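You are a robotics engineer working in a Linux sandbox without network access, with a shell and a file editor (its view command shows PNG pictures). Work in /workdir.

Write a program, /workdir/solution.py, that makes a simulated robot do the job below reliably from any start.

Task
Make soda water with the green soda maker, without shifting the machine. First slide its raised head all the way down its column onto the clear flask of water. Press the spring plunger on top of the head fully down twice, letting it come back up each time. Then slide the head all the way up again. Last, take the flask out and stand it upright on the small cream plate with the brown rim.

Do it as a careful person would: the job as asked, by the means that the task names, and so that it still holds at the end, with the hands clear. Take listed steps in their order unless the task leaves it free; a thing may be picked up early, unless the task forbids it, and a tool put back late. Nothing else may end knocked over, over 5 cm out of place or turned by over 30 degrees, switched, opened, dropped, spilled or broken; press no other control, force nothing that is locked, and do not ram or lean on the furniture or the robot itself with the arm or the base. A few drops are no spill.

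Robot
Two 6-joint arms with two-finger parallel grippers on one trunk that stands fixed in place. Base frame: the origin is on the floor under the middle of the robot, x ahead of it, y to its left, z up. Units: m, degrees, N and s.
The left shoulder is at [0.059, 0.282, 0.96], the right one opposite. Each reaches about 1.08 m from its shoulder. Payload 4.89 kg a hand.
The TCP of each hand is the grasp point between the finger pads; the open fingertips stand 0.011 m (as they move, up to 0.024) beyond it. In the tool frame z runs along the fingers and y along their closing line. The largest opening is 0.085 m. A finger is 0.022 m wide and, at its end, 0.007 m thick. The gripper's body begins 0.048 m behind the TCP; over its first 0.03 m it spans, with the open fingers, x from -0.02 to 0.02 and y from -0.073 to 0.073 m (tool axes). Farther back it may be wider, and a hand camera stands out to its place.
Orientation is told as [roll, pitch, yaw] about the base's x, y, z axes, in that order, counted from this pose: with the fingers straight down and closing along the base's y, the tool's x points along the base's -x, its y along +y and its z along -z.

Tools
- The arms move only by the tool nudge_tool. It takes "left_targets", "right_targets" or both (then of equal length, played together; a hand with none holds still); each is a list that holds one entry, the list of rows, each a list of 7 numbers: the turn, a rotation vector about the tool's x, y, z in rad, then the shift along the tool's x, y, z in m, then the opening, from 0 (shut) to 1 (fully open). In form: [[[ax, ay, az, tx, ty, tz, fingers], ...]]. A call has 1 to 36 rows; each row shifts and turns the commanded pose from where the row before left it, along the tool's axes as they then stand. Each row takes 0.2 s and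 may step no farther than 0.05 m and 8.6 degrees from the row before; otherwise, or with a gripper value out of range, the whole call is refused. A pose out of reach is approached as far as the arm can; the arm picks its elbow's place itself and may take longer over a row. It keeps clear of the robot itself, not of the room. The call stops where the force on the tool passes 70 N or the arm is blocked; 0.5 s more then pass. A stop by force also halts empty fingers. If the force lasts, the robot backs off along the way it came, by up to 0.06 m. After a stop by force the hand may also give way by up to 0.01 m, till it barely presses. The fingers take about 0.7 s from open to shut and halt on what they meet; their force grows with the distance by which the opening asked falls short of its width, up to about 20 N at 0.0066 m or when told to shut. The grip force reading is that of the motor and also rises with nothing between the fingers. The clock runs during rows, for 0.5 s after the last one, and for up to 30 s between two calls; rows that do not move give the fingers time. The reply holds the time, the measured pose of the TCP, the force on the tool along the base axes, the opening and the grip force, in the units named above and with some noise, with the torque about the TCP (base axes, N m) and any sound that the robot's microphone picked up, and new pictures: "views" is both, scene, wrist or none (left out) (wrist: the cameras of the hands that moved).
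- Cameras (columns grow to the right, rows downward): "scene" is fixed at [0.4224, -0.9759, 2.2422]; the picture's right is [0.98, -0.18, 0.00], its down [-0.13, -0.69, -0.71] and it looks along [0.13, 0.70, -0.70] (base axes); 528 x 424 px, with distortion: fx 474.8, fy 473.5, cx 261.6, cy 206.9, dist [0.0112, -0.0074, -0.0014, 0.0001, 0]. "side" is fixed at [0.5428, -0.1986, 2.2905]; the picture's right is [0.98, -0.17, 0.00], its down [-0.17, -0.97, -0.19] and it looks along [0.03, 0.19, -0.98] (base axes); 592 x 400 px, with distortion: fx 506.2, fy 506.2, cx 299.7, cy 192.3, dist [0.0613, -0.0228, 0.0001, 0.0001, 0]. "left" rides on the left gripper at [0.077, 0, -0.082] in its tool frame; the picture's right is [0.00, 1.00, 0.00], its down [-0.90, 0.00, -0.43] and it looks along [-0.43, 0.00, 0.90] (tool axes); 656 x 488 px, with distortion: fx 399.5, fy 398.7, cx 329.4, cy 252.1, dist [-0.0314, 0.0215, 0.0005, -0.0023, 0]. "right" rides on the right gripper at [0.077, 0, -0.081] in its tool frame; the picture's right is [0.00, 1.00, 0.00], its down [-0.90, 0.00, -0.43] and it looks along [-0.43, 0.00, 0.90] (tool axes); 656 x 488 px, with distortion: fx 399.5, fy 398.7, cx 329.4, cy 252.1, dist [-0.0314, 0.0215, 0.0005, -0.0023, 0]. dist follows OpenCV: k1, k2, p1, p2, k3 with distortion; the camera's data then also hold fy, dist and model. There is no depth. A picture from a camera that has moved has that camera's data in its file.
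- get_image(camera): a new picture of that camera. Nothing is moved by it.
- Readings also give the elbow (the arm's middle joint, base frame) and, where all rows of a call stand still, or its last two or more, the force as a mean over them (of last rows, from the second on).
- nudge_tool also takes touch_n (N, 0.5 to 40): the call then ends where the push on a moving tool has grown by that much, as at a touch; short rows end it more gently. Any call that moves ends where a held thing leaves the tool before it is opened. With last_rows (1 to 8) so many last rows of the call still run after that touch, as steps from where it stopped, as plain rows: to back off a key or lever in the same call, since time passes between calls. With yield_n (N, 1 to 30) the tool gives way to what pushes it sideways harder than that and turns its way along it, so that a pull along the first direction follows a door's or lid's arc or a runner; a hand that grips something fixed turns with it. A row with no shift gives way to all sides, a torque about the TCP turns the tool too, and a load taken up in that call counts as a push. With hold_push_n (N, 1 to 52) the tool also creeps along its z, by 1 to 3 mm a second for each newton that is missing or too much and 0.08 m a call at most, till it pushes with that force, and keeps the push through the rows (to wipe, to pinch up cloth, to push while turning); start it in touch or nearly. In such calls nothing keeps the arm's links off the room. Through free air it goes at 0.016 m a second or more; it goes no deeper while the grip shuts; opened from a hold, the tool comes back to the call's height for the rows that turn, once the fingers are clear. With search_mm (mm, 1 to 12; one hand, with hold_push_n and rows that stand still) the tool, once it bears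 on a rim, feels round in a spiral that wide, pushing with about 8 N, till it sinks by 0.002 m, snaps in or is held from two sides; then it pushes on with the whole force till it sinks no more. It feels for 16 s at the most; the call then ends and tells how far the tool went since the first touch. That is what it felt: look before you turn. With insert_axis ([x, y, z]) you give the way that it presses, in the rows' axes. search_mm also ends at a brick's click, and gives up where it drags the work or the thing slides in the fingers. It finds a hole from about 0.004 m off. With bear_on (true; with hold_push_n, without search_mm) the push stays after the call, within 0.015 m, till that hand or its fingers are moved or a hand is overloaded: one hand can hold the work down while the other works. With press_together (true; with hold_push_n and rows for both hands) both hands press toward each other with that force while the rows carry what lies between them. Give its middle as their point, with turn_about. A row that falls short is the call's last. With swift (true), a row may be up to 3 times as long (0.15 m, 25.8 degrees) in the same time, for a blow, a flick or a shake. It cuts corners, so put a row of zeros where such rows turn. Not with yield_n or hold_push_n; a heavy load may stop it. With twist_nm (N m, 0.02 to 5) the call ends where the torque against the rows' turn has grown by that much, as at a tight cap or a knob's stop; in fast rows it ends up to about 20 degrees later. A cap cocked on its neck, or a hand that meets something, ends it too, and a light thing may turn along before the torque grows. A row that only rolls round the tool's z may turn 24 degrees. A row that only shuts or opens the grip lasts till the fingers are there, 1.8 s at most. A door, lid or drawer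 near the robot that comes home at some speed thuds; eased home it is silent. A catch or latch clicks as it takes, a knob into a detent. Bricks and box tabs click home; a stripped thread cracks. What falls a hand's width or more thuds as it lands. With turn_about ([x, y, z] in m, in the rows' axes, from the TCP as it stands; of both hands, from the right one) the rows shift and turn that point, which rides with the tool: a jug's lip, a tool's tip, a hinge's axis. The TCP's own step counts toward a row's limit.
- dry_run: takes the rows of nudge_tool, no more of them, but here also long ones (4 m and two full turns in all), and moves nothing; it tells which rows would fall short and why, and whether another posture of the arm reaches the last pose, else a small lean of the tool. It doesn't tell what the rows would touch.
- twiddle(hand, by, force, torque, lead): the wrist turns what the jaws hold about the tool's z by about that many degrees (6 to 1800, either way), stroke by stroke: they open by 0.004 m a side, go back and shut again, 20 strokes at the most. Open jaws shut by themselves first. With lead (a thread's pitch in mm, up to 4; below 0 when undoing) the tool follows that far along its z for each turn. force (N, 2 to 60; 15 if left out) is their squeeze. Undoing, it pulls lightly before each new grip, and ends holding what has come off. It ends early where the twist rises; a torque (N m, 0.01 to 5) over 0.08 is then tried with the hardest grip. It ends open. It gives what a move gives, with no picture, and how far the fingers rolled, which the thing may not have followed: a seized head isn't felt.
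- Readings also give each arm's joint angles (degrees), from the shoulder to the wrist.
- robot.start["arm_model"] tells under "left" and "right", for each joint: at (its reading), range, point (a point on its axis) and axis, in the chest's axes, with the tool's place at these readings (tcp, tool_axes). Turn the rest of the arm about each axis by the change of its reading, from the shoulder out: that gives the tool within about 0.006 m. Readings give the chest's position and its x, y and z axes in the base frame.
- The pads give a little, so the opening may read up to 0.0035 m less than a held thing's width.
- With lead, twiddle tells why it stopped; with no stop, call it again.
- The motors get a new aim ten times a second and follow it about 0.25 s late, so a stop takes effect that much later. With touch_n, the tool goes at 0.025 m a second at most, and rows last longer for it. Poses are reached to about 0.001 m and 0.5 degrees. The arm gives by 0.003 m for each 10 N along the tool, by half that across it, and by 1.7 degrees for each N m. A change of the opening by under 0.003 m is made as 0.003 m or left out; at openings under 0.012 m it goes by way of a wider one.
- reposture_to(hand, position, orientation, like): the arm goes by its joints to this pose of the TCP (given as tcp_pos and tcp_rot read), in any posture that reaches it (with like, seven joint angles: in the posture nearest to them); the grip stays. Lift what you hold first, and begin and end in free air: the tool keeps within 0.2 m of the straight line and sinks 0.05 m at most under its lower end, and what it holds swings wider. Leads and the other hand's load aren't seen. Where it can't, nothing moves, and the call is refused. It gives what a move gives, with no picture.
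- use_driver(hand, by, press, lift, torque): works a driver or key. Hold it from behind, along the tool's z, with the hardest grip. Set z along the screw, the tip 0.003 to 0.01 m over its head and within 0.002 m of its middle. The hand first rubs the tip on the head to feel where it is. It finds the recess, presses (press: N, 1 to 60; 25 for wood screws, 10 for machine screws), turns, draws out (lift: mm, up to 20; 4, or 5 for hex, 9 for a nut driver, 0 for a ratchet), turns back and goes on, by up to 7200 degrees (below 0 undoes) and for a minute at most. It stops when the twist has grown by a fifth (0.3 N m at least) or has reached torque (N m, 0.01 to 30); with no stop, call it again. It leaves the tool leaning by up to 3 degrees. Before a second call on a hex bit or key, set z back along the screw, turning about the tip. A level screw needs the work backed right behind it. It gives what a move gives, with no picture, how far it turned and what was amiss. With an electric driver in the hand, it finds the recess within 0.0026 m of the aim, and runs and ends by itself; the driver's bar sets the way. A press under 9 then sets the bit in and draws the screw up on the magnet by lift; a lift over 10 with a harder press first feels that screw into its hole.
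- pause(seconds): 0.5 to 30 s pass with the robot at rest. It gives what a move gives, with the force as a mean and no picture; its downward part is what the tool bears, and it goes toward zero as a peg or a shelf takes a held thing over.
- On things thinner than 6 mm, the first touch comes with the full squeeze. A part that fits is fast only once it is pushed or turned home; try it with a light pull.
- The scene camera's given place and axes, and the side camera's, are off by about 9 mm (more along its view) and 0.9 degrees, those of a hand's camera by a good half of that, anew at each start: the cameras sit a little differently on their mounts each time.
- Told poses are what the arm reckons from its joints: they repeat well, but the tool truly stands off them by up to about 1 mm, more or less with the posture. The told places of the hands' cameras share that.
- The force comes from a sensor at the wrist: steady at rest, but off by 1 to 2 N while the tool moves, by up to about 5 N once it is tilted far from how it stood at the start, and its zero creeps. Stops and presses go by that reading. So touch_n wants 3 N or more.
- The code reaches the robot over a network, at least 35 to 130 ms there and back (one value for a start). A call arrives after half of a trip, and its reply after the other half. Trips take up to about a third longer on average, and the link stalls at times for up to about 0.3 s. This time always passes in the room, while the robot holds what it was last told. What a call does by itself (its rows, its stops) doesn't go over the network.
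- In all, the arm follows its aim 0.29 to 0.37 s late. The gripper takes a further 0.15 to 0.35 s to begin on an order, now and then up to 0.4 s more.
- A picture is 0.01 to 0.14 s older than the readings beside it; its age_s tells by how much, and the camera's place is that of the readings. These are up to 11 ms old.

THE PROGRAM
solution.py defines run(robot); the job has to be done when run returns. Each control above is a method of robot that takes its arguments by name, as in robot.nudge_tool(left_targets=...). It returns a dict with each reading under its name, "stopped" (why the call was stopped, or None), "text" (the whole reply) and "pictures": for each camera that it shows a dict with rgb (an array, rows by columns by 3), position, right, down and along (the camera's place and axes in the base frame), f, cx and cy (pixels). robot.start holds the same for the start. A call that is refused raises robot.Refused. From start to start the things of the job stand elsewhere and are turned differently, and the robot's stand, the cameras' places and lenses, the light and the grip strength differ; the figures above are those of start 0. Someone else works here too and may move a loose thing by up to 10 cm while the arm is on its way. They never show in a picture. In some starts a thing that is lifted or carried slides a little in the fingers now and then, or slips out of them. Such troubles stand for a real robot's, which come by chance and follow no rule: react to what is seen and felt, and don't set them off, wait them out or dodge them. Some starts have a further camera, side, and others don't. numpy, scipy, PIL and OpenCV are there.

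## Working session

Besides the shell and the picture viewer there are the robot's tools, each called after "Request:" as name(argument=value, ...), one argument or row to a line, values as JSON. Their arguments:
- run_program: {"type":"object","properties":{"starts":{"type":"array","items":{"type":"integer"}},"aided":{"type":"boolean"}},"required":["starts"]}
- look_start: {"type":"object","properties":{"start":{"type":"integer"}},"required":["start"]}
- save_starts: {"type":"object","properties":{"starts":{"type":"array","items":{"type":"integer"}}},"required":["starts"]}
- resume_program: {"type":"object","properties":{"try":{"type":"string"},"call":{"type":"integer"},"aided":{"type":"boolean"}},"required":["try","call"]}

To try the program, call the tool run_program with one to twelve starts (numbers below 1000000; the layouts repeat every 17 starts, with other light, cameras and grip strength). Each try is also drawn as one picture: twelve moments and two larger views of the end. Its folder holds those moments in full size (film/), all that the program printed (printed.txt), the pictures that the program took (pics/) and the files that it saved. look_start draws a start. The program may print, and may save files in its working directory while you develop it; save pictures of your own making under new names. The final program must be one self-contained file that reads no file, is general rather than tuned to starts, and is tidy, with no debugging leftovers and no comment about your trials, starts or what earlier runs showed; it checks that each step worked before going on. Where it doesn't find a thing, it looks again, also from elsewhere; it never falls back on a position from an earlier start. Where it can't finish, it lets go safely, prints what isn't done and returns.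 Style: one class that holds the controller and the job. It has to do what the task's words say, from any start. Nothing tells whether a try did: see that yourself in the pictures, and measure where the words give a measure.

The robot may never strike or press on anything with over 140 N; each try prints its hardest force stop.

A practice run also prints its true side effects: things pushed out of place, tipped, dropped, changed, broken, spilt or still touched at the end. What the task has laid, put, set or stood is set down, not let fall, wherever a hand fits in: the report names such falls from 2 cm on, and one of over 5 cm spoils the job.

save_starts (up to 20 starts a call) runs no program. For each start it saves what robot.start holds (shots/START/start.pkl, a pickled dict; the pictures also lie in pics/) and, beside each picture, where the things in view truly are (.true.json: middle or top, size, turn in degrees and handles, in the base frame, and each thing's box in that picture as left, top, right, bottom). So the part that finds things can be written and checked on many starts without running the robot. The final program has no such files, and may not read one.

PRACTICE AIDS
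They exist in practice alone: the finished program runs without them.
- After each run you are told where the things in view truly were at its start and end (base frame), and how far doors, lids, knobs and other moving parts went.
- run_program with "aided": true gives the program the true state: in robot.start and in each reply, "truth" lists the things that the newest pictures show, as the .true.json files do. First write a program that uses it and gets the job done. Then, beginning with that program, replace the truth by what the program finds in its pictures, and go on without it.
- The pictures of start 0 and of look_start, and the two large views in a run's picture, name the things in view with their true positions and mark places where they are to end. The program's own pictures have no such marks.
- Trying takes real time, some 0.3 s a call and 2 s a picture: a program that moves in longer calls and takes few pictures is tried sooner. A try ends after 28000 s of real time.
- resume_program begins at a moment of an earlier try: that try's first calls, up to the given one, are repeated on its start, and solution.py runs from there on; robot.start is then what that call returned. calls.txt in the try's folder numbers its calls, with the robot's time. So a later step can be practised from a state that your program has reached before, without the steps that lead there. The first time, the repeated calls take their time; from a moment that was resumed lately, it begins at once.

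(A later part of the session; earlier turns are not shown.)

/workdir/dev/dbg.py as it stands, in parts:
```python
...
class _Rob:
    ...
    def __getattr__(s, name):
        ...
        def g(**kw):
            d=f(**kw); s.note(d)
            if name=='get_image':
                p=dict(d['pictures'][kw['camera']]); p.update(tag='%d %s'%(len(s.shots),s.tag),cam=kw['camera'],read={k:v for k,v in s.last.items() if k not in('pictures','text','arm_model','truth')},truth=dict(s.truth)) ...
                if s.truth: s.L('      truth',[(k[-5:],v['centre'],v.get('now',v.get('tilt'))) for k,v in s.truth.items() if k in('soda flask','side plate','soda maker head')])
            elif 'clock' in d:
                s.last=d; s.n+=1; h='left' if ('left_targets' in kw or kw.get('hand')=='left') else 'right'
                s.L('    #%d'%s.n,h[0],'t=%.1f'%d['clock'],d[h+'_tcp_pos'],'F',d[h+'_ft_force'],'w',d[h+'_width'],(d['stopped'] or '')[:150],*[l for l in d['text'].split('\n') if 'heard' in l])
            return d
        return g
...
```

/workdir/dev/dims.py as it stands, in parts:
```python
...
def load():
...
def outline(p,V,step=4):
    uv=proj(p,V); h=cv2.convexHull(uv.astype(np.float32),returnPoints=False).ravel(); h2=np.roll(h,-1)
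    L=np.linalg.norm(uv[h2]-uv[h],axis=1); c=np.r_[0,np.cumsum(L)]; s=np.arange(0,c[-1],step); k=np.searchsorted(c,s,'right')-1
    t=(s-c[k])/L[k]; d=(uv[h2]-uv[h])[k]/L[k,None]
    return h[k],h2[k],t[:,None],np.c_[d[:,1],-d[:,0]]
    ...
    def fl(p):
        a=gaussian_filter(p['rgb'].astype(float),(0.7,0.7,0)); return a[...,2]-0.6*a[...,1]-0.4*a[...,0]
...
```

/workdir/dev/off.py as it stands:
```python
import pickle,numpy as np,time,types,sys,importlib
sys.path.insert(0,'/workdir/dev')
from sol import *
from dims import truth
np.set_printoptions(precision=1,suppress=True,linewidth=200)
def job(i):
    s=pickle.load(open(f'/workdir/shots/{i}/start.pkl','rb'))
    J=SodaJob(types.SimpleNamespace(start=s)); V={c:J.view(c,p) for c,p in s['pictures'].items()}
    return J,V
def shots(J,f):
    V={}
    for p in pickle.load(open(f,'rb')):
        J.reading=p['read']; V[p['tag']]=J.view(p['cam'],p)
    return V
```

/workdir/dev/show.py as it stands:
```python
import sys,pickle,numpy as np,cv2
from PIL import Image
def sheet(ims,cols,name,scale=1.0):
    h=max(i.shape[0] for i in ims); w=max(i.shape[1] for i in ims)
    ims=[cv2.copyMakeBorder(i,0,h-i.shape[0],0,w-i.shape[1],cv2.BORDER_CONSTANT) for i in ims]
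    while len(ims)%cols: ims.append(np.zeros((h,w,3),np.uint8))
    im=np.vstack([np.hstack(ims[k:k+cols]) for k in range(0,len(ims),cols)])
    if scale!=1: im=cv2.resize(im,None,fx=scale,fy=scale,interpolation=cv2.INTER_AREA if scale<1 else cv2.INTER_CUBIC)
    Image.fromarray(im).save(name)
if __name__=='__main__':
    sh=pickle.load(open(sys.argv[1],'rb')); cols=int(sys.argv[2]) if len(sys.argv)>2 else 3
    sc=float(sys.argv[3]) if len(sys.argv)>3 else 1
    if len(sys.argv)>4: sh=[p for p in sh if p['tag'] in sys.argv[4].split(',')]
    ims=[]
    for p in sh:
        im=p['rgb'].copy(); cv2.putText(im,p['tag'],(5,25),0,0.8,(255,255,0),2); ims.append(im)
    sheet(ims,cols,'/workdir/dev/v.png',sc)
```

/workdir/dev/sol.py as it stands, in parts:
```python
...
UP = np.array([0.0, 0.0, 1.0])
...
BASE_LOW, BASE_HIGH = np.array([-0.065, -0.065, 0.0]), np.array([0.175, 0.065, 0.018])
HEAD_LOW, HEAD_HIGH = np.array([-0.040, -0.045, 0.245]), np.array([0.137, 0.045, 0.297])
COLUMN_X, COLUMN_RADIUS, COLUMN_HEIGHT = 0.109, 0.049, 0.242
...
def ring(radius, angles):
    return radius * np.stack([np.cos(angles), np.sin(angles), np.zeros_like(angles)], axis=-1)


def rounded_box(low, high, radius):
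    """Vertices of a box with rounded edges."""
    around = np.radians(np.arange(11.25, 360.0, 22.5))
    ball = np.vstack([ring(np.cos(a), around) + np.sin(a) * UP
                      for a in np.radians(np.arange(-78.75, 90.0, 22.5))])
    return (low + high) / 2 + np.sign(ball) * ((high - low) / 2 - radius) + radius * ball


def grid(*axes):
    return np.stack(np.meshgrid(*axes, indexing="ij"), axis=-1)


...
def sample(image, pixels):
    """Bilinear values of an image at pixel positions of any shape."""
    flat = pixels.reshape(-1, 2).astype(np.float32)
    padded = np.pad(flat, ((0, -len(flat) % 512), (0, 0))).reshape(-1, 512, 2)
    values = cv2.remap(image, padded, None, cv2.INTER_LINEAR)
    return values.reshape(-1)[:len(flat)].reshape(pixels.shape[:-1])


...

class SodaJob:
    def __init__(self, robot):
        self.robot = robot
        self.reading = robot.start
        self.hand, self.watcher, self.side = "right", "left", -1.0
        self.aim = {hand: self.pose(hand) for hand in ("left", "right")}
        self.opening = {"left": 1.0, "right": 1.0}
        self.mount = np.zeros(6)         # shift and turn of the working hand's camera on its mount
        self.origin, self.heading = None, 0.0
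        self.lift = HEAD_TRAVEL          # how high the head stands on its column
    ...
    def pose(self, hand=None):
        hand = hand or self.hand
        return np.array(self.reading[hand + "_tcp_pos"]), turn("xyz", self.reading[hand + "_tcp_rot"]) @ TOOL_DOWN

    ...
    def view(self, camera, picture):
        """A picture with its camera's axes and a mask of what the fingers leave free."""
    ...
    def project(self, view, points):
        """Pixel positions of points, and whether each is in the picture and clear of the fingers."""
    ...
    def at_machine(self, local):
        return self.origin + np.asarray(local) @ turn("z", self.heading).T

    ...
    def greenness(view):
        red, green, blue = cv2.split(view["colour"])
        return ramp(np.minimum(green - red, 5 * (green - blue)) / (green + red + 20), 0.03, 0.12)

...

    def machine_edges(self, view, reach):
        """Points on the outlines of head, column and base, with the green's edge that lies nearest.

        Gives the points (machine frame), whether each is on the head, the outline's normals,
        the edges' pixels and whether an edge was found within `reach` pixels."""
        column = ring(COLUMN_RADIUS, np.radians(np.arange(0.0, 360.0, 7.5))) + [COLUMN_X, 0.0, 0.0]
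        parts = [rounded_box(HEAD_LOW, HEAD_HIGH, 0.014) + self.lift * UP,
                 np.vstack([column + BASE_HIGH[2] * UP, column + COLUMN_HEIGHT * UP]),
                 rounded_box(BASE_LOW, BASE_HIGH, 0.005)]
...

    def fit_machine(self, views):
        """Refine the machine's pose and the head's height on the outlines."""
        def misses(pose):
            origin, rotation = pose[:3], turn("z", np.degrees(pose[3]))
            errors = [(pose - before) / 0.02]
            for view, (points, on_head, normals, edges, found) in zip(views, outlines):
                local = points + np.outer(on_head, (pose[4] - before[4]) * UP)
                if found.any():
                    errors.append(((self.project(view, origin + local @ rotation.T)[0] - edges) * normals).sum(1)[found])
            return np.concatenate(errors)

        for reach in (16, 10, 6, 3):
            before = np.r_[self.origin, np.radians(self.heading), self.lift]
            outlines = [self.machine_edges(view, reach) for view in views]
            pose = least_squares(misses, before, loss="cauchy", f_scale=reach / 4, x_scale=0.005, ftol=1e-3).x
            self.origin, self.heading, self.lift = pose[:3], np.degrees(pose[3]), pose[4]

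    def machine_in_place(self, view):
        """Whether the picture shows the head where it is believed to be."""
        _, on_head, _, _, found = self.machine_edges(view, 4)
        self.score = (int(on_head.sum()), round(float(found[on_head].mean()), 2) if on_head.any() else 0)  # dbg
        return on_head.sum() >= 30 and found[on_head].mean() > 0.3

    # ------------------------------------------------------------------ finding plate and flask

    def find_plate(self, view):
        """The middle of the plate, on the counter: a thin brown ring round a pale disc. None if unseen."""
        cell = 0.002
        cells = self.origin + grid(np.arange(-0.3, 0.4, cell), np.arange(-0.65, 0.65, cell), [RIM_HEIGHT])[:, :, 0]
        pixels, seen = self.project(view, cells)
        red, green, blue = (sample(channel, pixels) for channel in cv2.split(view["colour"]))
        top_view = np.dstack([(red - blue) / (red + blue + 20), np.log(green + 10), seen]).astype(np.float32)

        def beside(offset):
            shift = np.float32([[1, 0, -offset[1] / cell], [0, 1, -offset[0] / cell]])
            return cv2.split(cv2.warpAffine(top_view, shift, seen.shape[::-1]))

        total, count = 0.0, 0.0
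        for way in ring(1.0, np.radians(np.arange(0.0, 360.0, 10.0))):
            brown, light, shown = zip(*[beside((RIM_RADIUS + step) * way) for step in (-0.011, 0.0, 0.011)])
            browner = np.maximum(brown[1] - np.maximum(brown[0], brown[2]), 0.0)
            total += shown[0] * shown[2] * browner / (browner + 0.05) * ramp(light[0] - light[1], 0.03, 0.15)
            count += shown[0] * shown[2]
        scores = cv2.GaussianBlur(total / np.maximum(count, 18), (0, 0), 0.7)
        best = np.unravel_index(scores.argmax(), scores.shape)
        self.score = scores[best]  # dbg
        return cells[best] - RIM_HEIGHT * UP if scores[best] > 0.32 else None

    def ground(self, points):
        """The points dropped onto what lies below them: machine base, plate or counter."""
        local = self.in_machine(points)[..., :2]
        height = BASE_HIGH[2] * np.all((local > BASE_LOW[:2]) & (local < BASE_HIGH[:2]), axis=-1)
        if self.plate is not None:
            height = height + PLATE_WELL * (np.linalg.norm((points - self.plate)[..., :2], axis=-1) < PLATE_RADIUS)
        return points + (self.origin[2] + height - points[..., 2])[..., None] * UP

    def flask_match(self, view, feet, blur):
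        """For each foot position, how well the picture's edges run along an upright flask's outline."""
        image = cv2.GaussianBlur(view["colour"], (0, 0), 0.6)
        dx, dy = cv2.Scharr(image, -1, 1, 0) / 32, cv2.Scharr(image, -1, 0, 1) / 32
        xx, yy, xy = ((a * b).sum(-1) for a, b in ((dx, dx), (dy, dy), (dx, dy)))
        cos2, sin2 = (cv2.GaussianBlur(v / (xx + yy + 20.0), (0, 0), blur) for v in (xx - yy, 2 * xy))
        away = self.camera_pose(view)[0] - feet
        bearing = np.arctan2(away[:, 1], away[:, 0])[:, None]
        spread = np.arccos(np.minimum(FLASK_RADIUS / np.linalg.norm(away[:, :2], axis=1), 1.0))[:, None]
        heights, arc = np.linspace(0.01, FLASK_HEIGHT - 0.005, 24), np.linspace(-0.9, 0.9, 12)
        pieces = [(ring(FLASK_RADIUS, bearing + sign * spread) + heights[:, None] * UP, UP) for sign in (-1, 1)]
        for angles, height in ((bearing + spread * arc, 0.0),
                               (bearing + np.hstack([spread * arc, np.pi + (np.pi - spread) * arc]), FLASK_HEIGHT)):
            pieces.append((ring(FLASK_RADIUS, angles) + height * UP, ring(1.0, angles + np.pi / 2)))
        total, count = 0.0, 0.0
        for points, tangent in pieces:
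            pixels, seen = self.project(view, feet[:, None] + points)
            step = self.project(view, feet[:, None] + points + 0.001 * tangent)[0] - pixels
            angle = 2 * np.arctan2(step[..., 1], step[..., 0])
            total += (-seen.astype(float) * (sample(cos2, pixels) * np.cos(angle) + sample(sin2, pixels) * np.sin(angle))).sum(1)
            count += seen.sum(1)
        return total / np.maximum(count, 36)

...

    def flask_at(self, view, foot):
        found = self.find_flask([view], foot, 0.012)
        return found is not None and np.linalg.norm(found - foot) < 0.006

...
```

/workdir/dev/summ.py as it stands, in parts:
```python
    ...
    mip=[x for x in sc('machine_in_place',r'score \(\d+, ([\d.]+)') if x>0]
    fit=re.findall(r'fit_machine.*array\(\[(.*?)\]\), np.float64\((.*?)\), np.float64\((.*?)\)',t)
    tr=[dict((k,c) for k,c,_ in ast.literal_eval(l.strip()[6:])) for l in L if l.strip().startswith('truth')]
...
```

View /workdir/dev/v.png

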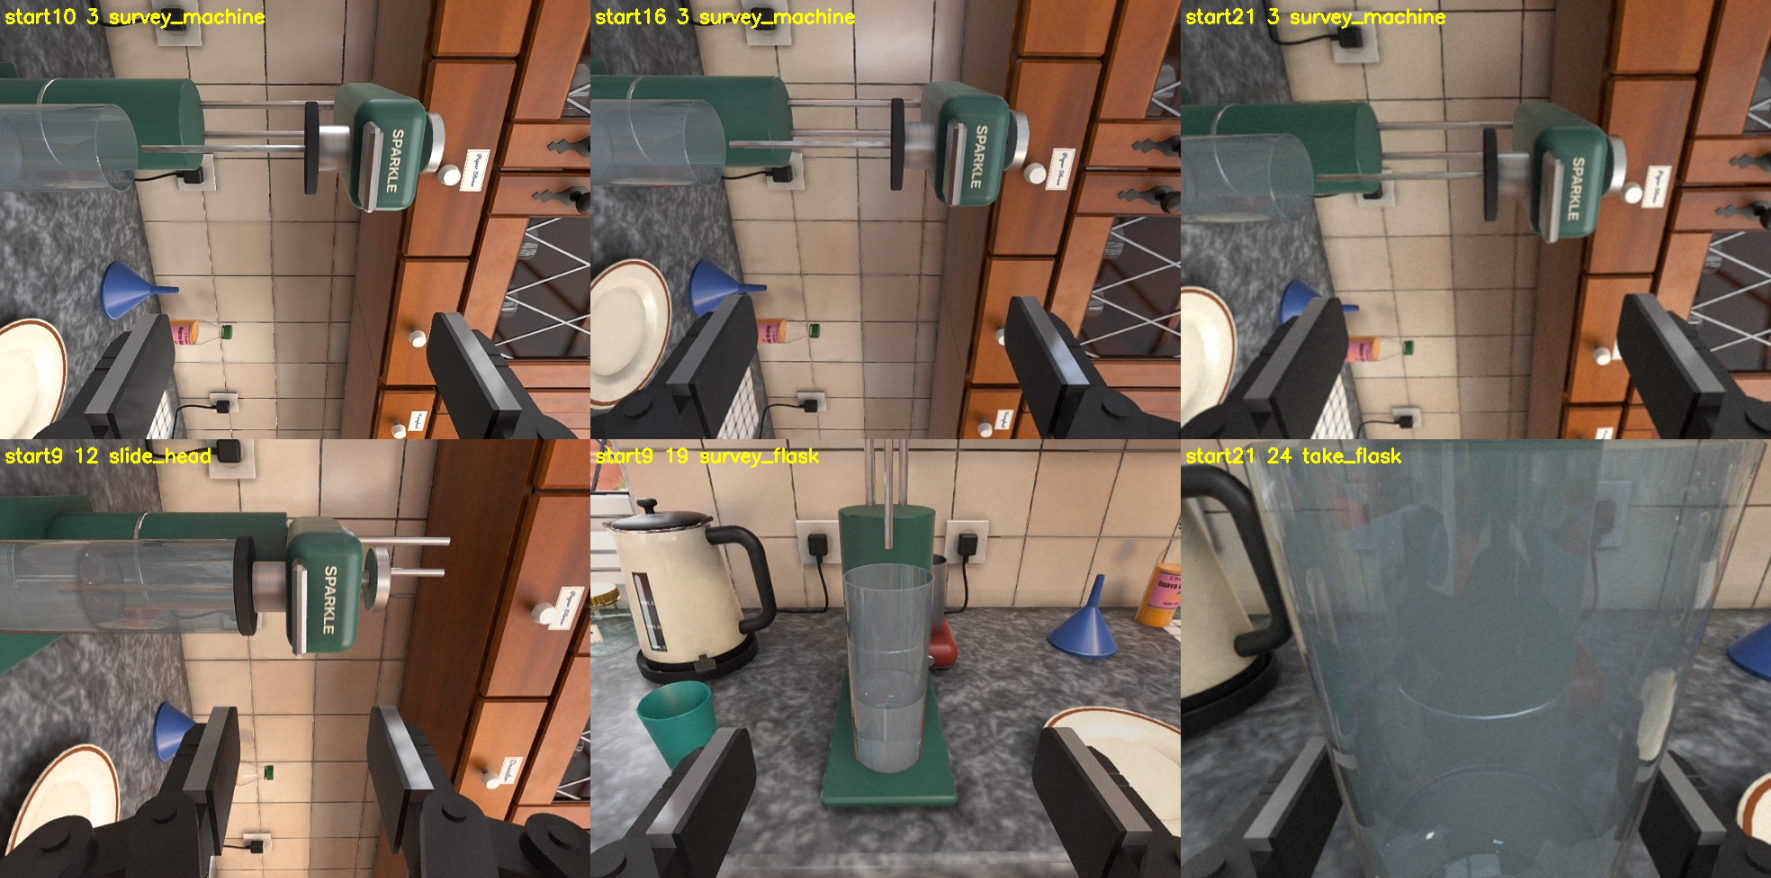

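View /workdir/runs/009_start19/film.png

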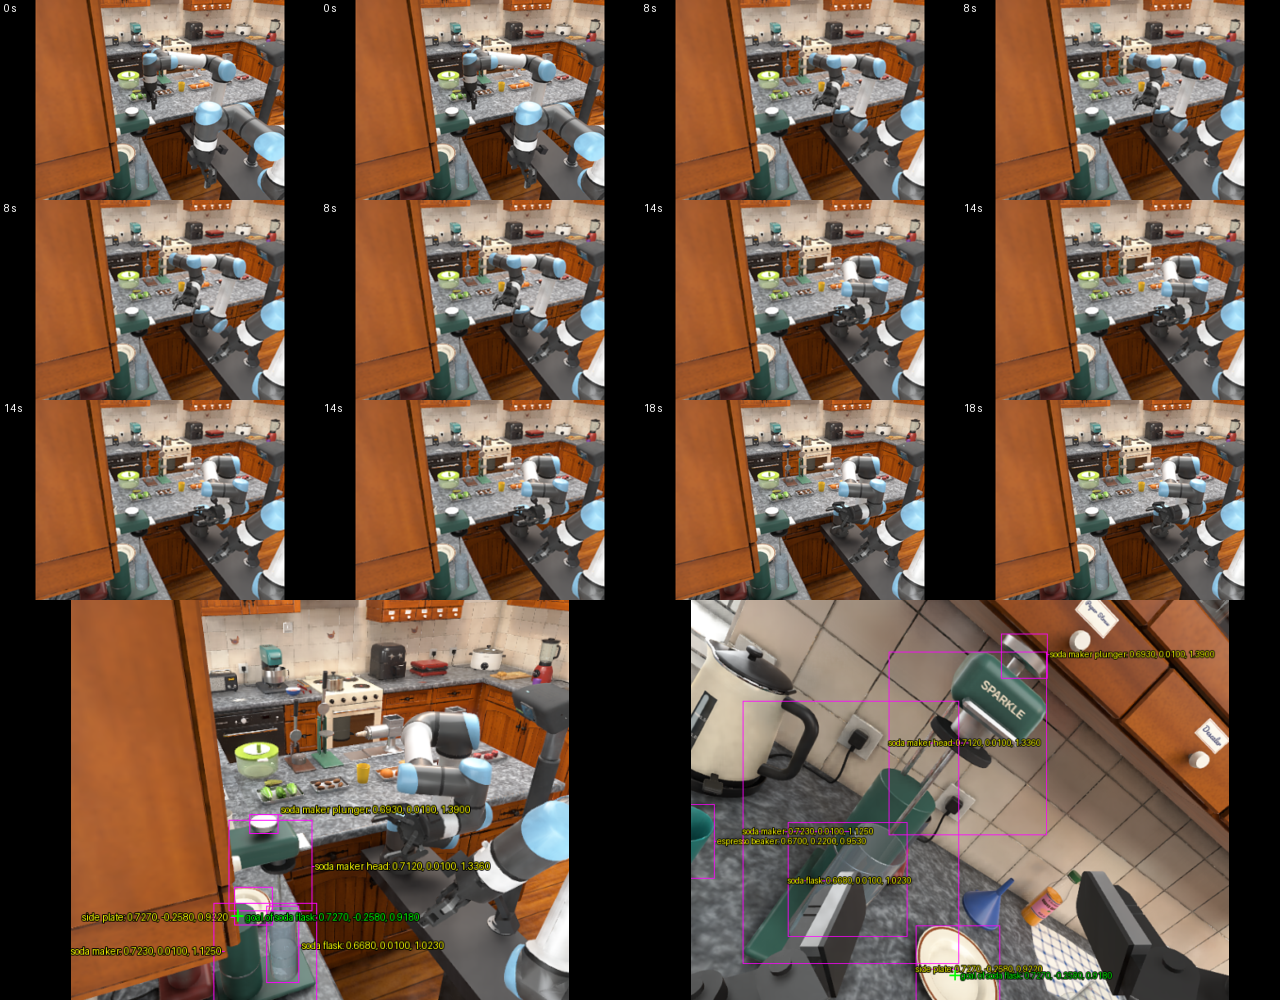

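```bash
cd /workdir/dev && python - <<'E'
import pickle,cv2
from show import sheet
ims=[]
for k in (9,12,13,14,22,17):
    sh=[p for p in pickle.load(open(f'../runs/009_start{k}/shots.pkl','rb')) if p['cam']=='left']
    for p in sh[:2]:
        im=p['rgb'].copy(); cv2.putText(im,f'{k} '+p['tag'],(5,25),0,0.7,(255,255,0),2); ims.append(im)
sheet(ims,4,'v.png',0.7)
E
cd ..; f(){ cut -c1-190 $1 | sed 's/np.float64//g; s/array//g'; }; f runs/008_start11/log.txt | sed -n '/> carry/,/> let_go/p' | sed -E "s/truth.*\('flask', (\[[^]]*\]), ([0-9.]+)\).*/T \1 \2/" | head -60; echo; f runs/009_start18/log.txt | sed -n '/run_to_stop \[1\]/,+12p'; for k in 9 12 13 14 22; do f runs/009_start$k/log.txt | grep find_plate | awk '{printf "%s %s; ",$3,$(NF-1)} END{print ""}'; done
```

```text
> carry []
    #76 r t=181.3 [0.7177, -0.0393, 1.05] F [0.2, -1.2, -5.8] w 0.0736 
      T [0.719, -0.039, 1.033] 0
  = flask_in_hand  [-0.002 -0.     0.113] score 0.485  0.1s
    #77 r t=182.4 [0.7162, -0.0397, 1.0501] F [-0.3, -0.9, -6.4] w 0.0736 
      T [0.718, -0.04, 1.033] 0
  = flask_in_hand  [-0.003 -0.     0.113] score 0.445  0.1s
    #78 r t=183.5 [0.7155, -0.0395, 1.0502] F [-0.3, -1.1, -6.4] w 0.0736 
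      T [0.717, -0.039, 1.033] 0
  = flask_in_hand  [-0.003 -0.     0.113] score 0.452  0.1s
> carry []
    #79 r t=185.8 [0.7155, -0.0646, 1.0512] F [-0.2, -3.0, 0.1] w 0.0752 stopped in row 6 (right hand): the force on the tool changed by as much as was asked; the commanded pose now lies on 
      T [0.719, -0.065, 1.023] 0
  = flask_in_hand  [-0.005  -0.      0.1245] score 0.403  0.1s
    #80 r t=187.4 [0.7153, -0.064, 1.0594] F [0.0, -0.7, -6.2] w 0.0736 
      T [0.719, -0.064, 1.032] 0
  = flask_in_hand  [-0.004  -0.      0.1235] score 0.427  0.1s
    #81 r t=189.9 [0.7132, -0.099, 1.0594] F [-0.2, -0.9, -5.1] w 0.0736 
      T [0.717, -0.099, 1.032] 0
  = flask_in_hand  [-0.003  -0.      0.1235] score 0.481  0.1s
> carry []
    #82 r t=191.4 [0.7133, -0.0989, 1.0668] F [0.0, -1.6, -6.0] w 0.0736 
      T [0.717, -0.099, 1.039] 0
  = flask_in_hand  [-0.003  -0.      0.1235] score 0.465  0.1s
    #83 r t=195.1 [0.7035, -0.1572, 1.066] F [0.3, -0.8, -5.9] w 0.0736 
      T [0.707, -0.157, 1.038] 0
  = flask_in_hand  [-0.005  -0.      0.1235] score 0.464  0.1s
    #84 r t=198.8 [0.6928, -0.2154, 1.066] F [-0.1, -0.4, -5.3] w 0.0736 
      T [0.697, -0.215, 1.038] 0
  = flask_in_hand  [-0.005 -0.     0.124] score 0.46  0.1s
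    #85 r t=202.4 [0.6822, -0.2733, 1.0669] F [0.0, -1.1, -5.2] w 0.0736 
      T [0.686, -0.273, 1.039] 0
  = flask_in_hand  [-0.005 -0.     0.124] score 0.446  0.1s
    #86 r t=205.3 [0.6751, -0.3145, 1.0683] F [-0.3, -0.3, -6.0] w 0.0736 
      T [0.679, -0.314, 1.04] 0
  = flask_in_hand  [-0.004  -0.      0.1235] score 0.44  0.1s
    #87 r t=206.4 [0.6762, -0.3149, 1.0675] F [-0.9, -1.1, -5.5] w 0.0736 
      T [0.68, -0.315, 1.04] 0
  = flask_in_hand  [-0.003  -0.      0.1235] score 0.452  0.1s
    #88 r t=207.6 [0.6775, -0.3142, 1.0677] F [-0.8, -1.3, -5.7] w 0.0736 
      T [0.681, -0.314, 1.04] 0
  = flask_in_hand  [-0.001  -0.      0.1235] score 0.447  0.1s
    #89 r t=208.7 [0.6786, -0.3145, 1.0679] F [-0.7, -1.2, -5.3] w 0.0736 
      T [0.682, -0.314, 1.04] 0
  = flask_in_hand  [-0.006  -0.      0.1245] score 0.406  0.1s
    #90 r t=209.8 [0.6742, -0.3143, 1.0692] F [0.7, -1.0, -5.7] w 0.0736 
      T [0.678, -0.314, 1.041] 0
  = flask_in_hand  [-0.001  -0.      0.1235] score 0.458  0.1s
    #91 r t=210.9 [0.6791, -0.3147, 1.0676] F [-0.9, -1.7, -6.0] w 0.0736 
      T [0.683, -0.314, 1.04] 0
  = flask_in_hand  [-0.003  -0.      0.1235] score 0.479  0.1s
> plate_moved []
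      T [0.683, -0.314, 1.04] 0
  = find_plate left [ 0.686  -0.3     0.9096] score 0.339  0.3s
> set_down []
    #92 r t=214.2 [0.6783, -0.3139, 1.04] F [0.0, -1.2, -6.0] w 0.0736 
    #93 r t=215.9 [0.6775, -0.3135, 1.0384] F [-0.1, -1.2, -5.2] w 0.0736 
    #94 r t=217.7 [0.6775, -0.3134, 1.038] F [0.1, -1.6, -4.7] w 0.0736 
    #95 r t=219.4 [0.6775, -0.3135, 1.0379] F [1.4, -1.6, 1.7] w 0.0736 
      T [0.681, -0.313, 1.01] 0

> run_to_stop [1]
    #56 r t=125.8 [0.5956, -0.0395, 1.1663] F [-2.2, -1.5, -14.3] w 0.0088 
    #57 r t=133.0 [0.5959, -0.0396, 1.3184] F [-1.6, -1.7, -14.1] w 0.0088 
    #58 r t=134.7 [0.5959, -0.0395, 1.3183] F [-1.6, -2.3, -12.1] w 0.0088 
    #59 r t=136.3 [0.5958, -0.0392, 1.3193] F [-2.0, -2.1, -14.6] w 0.0088 
    #60 r t=138.0 [0.5958, -0.0393, 1.3209] F [-2.0, -1.7, -13.8] w 0.0088 
    #61 r t=139.6 [0.5958, -0.0393, 1.3213] F [-1.5, -1.6, -13.9] w 0.0088 
    #62 r t=141.3 [0.5958, -0.0392, 1.3225] F [-0.7, -1.9, -14.2] w 0.0088 
    #63 r t=143.0 [0.5958, -0.0392, 1.3224] F [-1.4, -2.3, -6.7] w 0.0088 
    #64 r t=146.1 [0.5958, -0.0392, 1.3224] F [-1.6, -2.0, -5.6] w 0.0428 
    #65 r t=148.9 [0.4565, -0.0405, 1.3209] F [-1.9, -1.8, -5.7] w 0.0428 
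      truth [(' head', [0.712, -0.04, 1.336], 0.1585), ('flask', [0.668, -0.04, 1.023], 0), ('plate', [0.697, -0.279, 0.922], 0)]
  = machine_in_place right True score (100, 0.62)  0.0s
left 0.127; right 0.375; right 0.827; left 0.483; scene 0.473; side 0.601; 
left 0.115; right 0.762; right 0.738; left 0.354; scene 0.65; side 0.671; left 0.282; scene 0.356; left 0.279; scene 0.365; right 0.625; left 0.288; scene 0.545; side 0.659; 
left 0.133; right 0.81; right 0.811; left 0.397; scene 0.579; side 0.633; left 0.354; left 0.331; right 0.667; left 0.347; scene 0.518; side 0.58; 
left 0.174; right 0.7; right 0.78; left 0.415; scene 0.518; side 0.655; left 0.35; left 0.345; right 0.635; left 0.37; scene 0.455; side 0.603; 
left 0.137; right 0.768; right 0.802; left 0.371; scene 0.535; side 0.687; left 0.405; left 0.392; right 0.676; left 0.411; scene 0.476; side 0.632; 
```

View /workdir/dev/v.png

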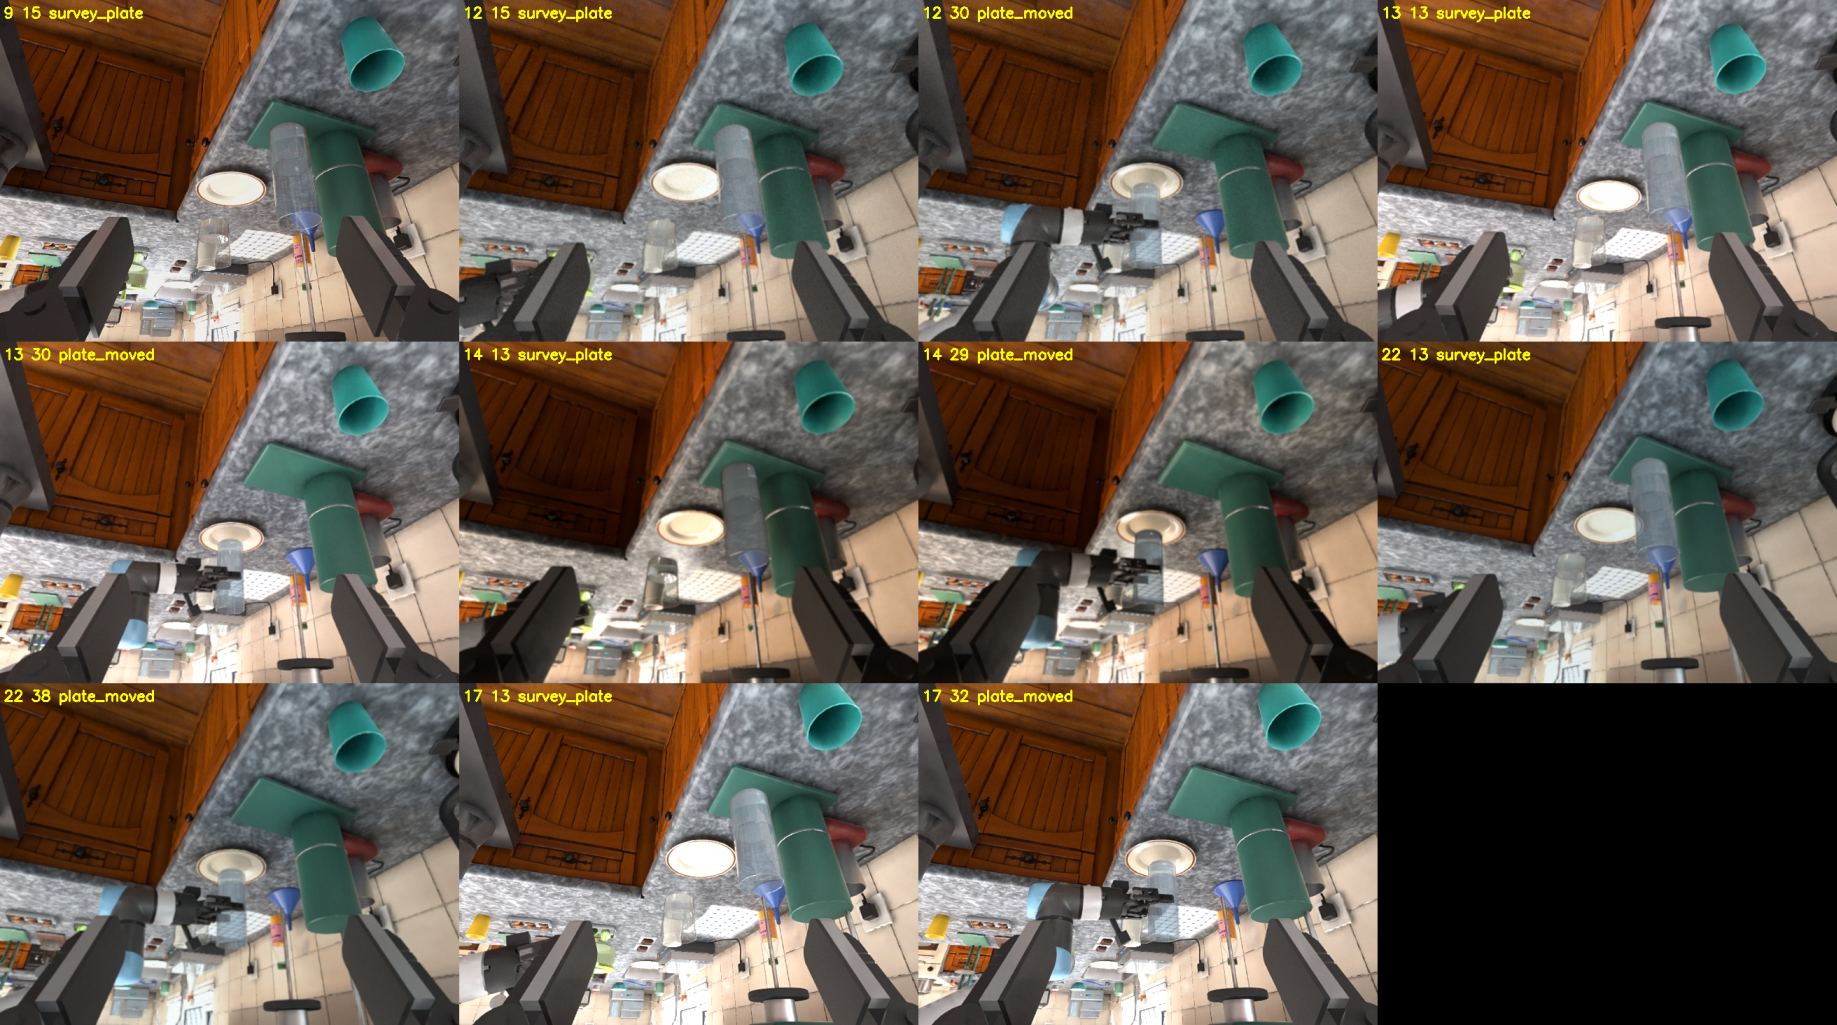

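```bash
cd /workdir/dev && python - <<'E'
s=open('sol.py').read()
def rep(a,b):
    global s
    assert s.count(a)==1,(s.count(a),a)
    s=s.replace(a,b)
def between(a,b,new):
    global s
    i=s.index(a); j=s.index(b,i) if b else len(s)
    s=s[:i]+new+s[j:]
rep('''class SodaJob:
''','''def along_edges(colour, pixels, directions, blur):
    """How well the picture's edges at these pixels run along the given directions, from -1 to 1."""
    image = cv2.GaussianBlur(colour, (0, 0), 0.6)
    dx, dy = cv2.Scharr(image, -1, 1, 0) / 32, cv2.Scharr(image, -1, 0, 1) / 32
    xx, yy, xy = ((a * b).sum(-1) for a, b in ((dx, dx), (dy, dy), (dx, dy)))
    cos2, sin2 = (cv2.GaussianBlur(v / (xx + yy + 20.0), (0, 0), blur) for v in (xx - yy, 2 * xy))
    angle = 2 * np.arctan2(directions[..., 1], directions[..., 0])
    return -sample(cos2, pixels) * np.cos(angle) - sample(sin2, pixels) * np.sin(angle)


class SodaJob:
''')
between('    def machine_edges(','    def fit_machine(','''    def outline(self, view, vertices):
        """The visible outline of a convex part: its points (machine frame), pixels and directions."""
        pixels, _ = self.project(view, self.at_machine(vertices))
        start = cv2.convexHull(pixels.astype(np.float32), returnPoints=False).ravel()
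        end = np.roll(start, -1)
        sides = pixels[end] - pixels[start]
        length = np.linalg.norm(sides, axis=1) + 1e-9
        where = np.interp(np.arange(0.0, length.sum() + 1.0, 4.0), np.r_[0.0, np.cumsum(length)], np.arange(len(start) + 1))
        side, share = np.minimum(where.astype(int), len(start) - 1), (where % 1)[:, None]
        points = vertices[start[side]] * (1 - share) + vertices[end[side]] * share
        pixels, seen = self.project(view, self.at_machine(points))
        return points[seen], pixels[seen], (sides / length[:, None])[side[seen]]

    def head_outline(self, view):
        return self.outline(view, rounded_box(HEAD_LOW, HEAD_HIGH, 0.014) + self.lift * UP)

    def green_edges(self, view, reach):
        """Points on the outlines of head, column and base that have the green's edge within `reach` pixels.

        Gives the points (machine frame), whether each is on the head, the outline's normals and the edges' pixels."""
        column = ring(COLUMN_RADIUS, np.radians(np.arange(0.0, 360.0, 7.5))) + [COLUMN_X, 0.0, 0.0]
        parts = [self.head_outline(view),
                 self.outline(view, np.vstack([column + BASE_HIGH[2] * UP, column + COLUMN_HEIGHT * UP])),
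                 self.outline(view, rounded_box(BASE_LOW, BASE_HIGH, 0.005))]
        points, pixels, directions = map(np.concatenate, zip(*parts))
        on_head, normals = np.arange(len(points)) < len(parts[0][0]), directions[:, ::-1] * [1.0, -1.0]
        offsets, out = np.arange(-reach, reach + 0.1, 0.25), normals[:, None]
        line = pixels[:, None] + offsets[:, None] * out
        tint, green = view["colour"][..., 1] - view["colour"][..., 0], self.greenness(view)
        fall = sample(tint, line - out) - sample(tint, line + out)
        fall *= (sample(green, line - 3 * out) > 0.5) & (sample(green, line + 3 * out) < 0.5)
        fall *= sample(view["free"], line + 3 * out) > 0.99
        best = fall.argmax(1)
        found = (fall.max(1) > 5) & (best > 0) & (best < len(offsets) - 1)
        return points[found], on_head[found], normals[found], line[found, best[found]]

''')
rep('''            for view, (points, on_head, normals, edges, found) in zip(views, outlines):
                local = points + np.outer(on_head, (pose[4] - before[4]) * UP)
                if found.any():
                    errors.append(((self.project(view, origin + local @ rotation.T)[0] - edges) * normals).sum(1)[found])
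''','''            for view, (points, on_head, normals, edges) in zip(views, outlines):
                local = points + np.outer(on_head, (pose[4] - before[4]) * UP)
                errors.append(((self.project(view, origin + local @ rotation.T)[0] - edges) * normals).sum(1))
''')
rep("self.machine_edges(view, reach) for","self.green_edges(view, reach) for")
rep('''    padded = np.pad(flat, ((0, -len(flat) % 512), (0, 0)))''','''    padded = np.pad(flat, ((0, 512 - len(flat) % 512), (0, 0)))''')
between('    def machine_in_place(','    # ------------------------------------------------------------------ finding plate','''    def head_in_place(self, view):
        """Whether the picture shows the head's outline where it is believed to be, rather than beside it."""
        _, pixels, directions = self.head_outline(view)
        shifts = grid(np.arange(-20, 21), np.arange(-20, 21)).reshape(-1, 1, 2)
        scores = along_edges(view["colour"], pixels + shifts, directions, 1.0).sum(1) / max(len(pixels), 50)
        self.score = (len(pixels), round(float(scores.max()), 2), shifts[scores.argmax(), 0].tolist())  # dbg
        return scores.max() > 0.35 and np.linalg.norm(shifts[scores.argmax()]) < 6

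''')
s=s.replace('machine_in_place','head_in_place')
between('''        image = cv2.GaussianBlur(view["colour"], (0, 0), 0.6)''','        away = ','')
between('''        total, count = 0.0, 0.0
        for points, tangent in pieces''','    def flask_at(','''        points = feet[:, None] + np.hstack([points for points, _ in pieces])
        tangents = np.hstack([np.broadcast_to(tangent, points.shape) for points, tangent in pieces])
        pixels, seen = self.project(view, points)
        directions = self.project(view, points + 0.001 * tangents)[0] - pixels
        return (seen * along_edges(view["colour"], pixels, directions, blur)).sum(1) / np.maximum(seen.sum(1), 36)

    def find_flask(self, views, near, reach):
        """The foot of the upright flask within `reach` of a point; None if it is not seen there."""
        for steps, blur in ((reach * np.linspace(-1, 1, 81), 1.5), (reach * np.linspace(-0.05, 0.05, 25), 0.7)):
            feet = self.ground(near + grid(steps, steps, [0.0]).reshape(-1, 3))
            scores = np.mean([self.flask_match(view, feet, blur) for view in views], axis=0)
            near = feet[scores.argmax()]
        self.score = scores.max()  # dbg
        return near if scores.max() > 0.3 else None

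''')
open('sol.py','w').write(s)
d=open('dbg.py').read().replace('machine_in_place','head_in_place')
d=d.replace("for l in d['text'].split('\\n') if 'heard' in l])","for l in d['text'].split('\\n') if 'heard' in l or 'short' in l or 'clear' in l])")
open('dbg.py','w').write(d)
t=open('summ.py').read().replace('machine_in_place','head_in_place'); open('summ.py','w').write(t)
E
cat >> off.py <<'E'
import re,glob
def load(run):
    """job with the run's own calibration and machine fit, and its views"""
    t=open(f'/workdir/runs/{run}/log.txt').read(); fl=lambda x:np.array([float(v) for v in x.split(',')])
    sh=pickle.load(open(f'/workdir/runs/{run}/shots.pkl','rb'))
    J=SodaJob(types.SimpleNamespace(start=sh[0]['read']))
    m=re.findall(r'calibrate.*array\(\[(.*?)\]\), array\(\[(.*?)\]\)',t)[-1]; J.mount=np.r_[fl(m[0])/1000,np.radians(fl(m[1]))]
    f=re.findall(r'fit_machine.*array\(\[(.*?)\]\), np.float64\((.*?)\), np.float64\((.*?)\)',t)[-1]; J.origin=fl(f[0]); J.heading=float(f[1])
    V=[]
    for p in sh: J.reading=p['read']; V.append(J.view(p['cam'],p))
    J.plate=np.r_[sh[0]['truth']['side plate']['centre'][:2],J.origin[2]] if sh[0]['truth'] else None
    return J,V
E
cat > t7.py <<'E'
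from off import *
np.set_printoptions(precision=2)
for k in (9,10,12,13,14,16,17,18,21,22):
    J,V=load(f'009_start{k}'); pos=[];neg=[];nt=0; fs=[]
    for v in V:
        if v['camera']!='right': continue
        tag=v['tag'].split()[1]
        if tag in('survey_machine','slide_head','press_plunger','keep_head_up','start'):
            lift=v['truth']['soda maker head']['now']; J.lift=lift
            ok=J.head_in_place(v)
            if J.score[0]>0: pos.append((J.score[1],np.hypot(*J.score[2])))
            for d in (0.006,0.012,0.03,0.08,0.16):
                J.lift=lift+d*(1 if lift<0.05 else -1); nt+=J.head_in_place(v)
                if d>=0.03: neg.append(J.score[1])
        if tag in('take_flask','start'):
            T=J.ground(np.array(v['truth']['soda flask']['centre'])); f=J.find_flask([v],T,0.012); sc=J.score
            n=[]
            for d in ([0,.03,0],[0,-.05,0],[.04,0,0]):
                J.find_flask([v],T+d,0.012); n.append(J.score)
            fs.append('%s%.2f/%.2f%s'%(tag[0],sc,max(n),'' if f is None else np.round((f-T)[:2]*1000).astype(int)))
    pos=np.array(pos); print(k,'head min %.2f maxoff %.1f negmax %.2f falsepos %d'%(pos[:,0].min(),pos[:,1].max(),max(neg),nt),' '.join(fs[:5]))
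E
time python t7.py
```

```text
9 head min 0.55 maxoff 3.0 negmax 0.59 falsepos 0 s0.44/0.23[-2  3] s0.64/0.37[-2  1] t0.53/0.29[4 1] t0.48/0.27[-1  1] t0.30/0.20
10 head min 0.51 maxoff 1.4 negmax 0.45 falsepos 0 
12 head min 0.52 maxoff 4.1 negmax 0.50 falsepos 1 s0.58/0.20[1 2] s0.64/0.34[2 1] t0.65/0.36[4 0] t0.60/0.30[ 2 -1] t0.46/0.17[0 0]
13 head min 0.50 maxoff 3.2 negmax 0.64 falsepos 2 s0.62/0.23[0 2] s0.65/0.38[1 1] t0.72/0.52[4 2] t0.64/0.50[2 0] t0.44/0.39[6 1]
14 head min 0.42 maxoff 2.2 negmax 0.62 falsepos 0 s0.51/0.19[-1  1] s0.63/0.39[ 3 -1] t0.58/0.39[3 1] t0.61/0.32[0 1] t0.55/0.23[1 1]
16 head min 0.51 maxoff 2.0 negmax 0.49 falsepos 0 
17 head min 0.41 maxoff 7.8 negmax 0.60 falsepos 0 s0.63/0.20[0 1] s0.61/0.44[1 0] t0.65/0.40[3 0] t0.63/0.34[ 2 -1] t0.36/0.21[-1 -1]
18 head min 0.45 maxoff 2.8 negmax 0.51 falsepos 0 s0.72/0.19[0 0] s0.70/0.38[0 0] t0.73/0.43[1 0] t0.70/0.36[0 0] t0.63/0.23[ 0 -1]
21 head min 0.42 maxoff 4.5 negmax 0.53 falsepos 2 s0.59/0.21[0 2] s0.71/0.37[2 1] t0.51/0.29[5 2] t0.30/0.14[2 0] t0.20/0.13
22 head min 0.46 maxoff 3.2 negmax 0.52 falsepos 0 s0.60/0.23[-3  2] s0.70/0.39[-2  2] t0.64/0.47[1 0] t0.63/0.43[-2  0] t0.40/0.25[5 3]
real	1m1.917s
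user	1m0.591s
sys	0m3.785s
```

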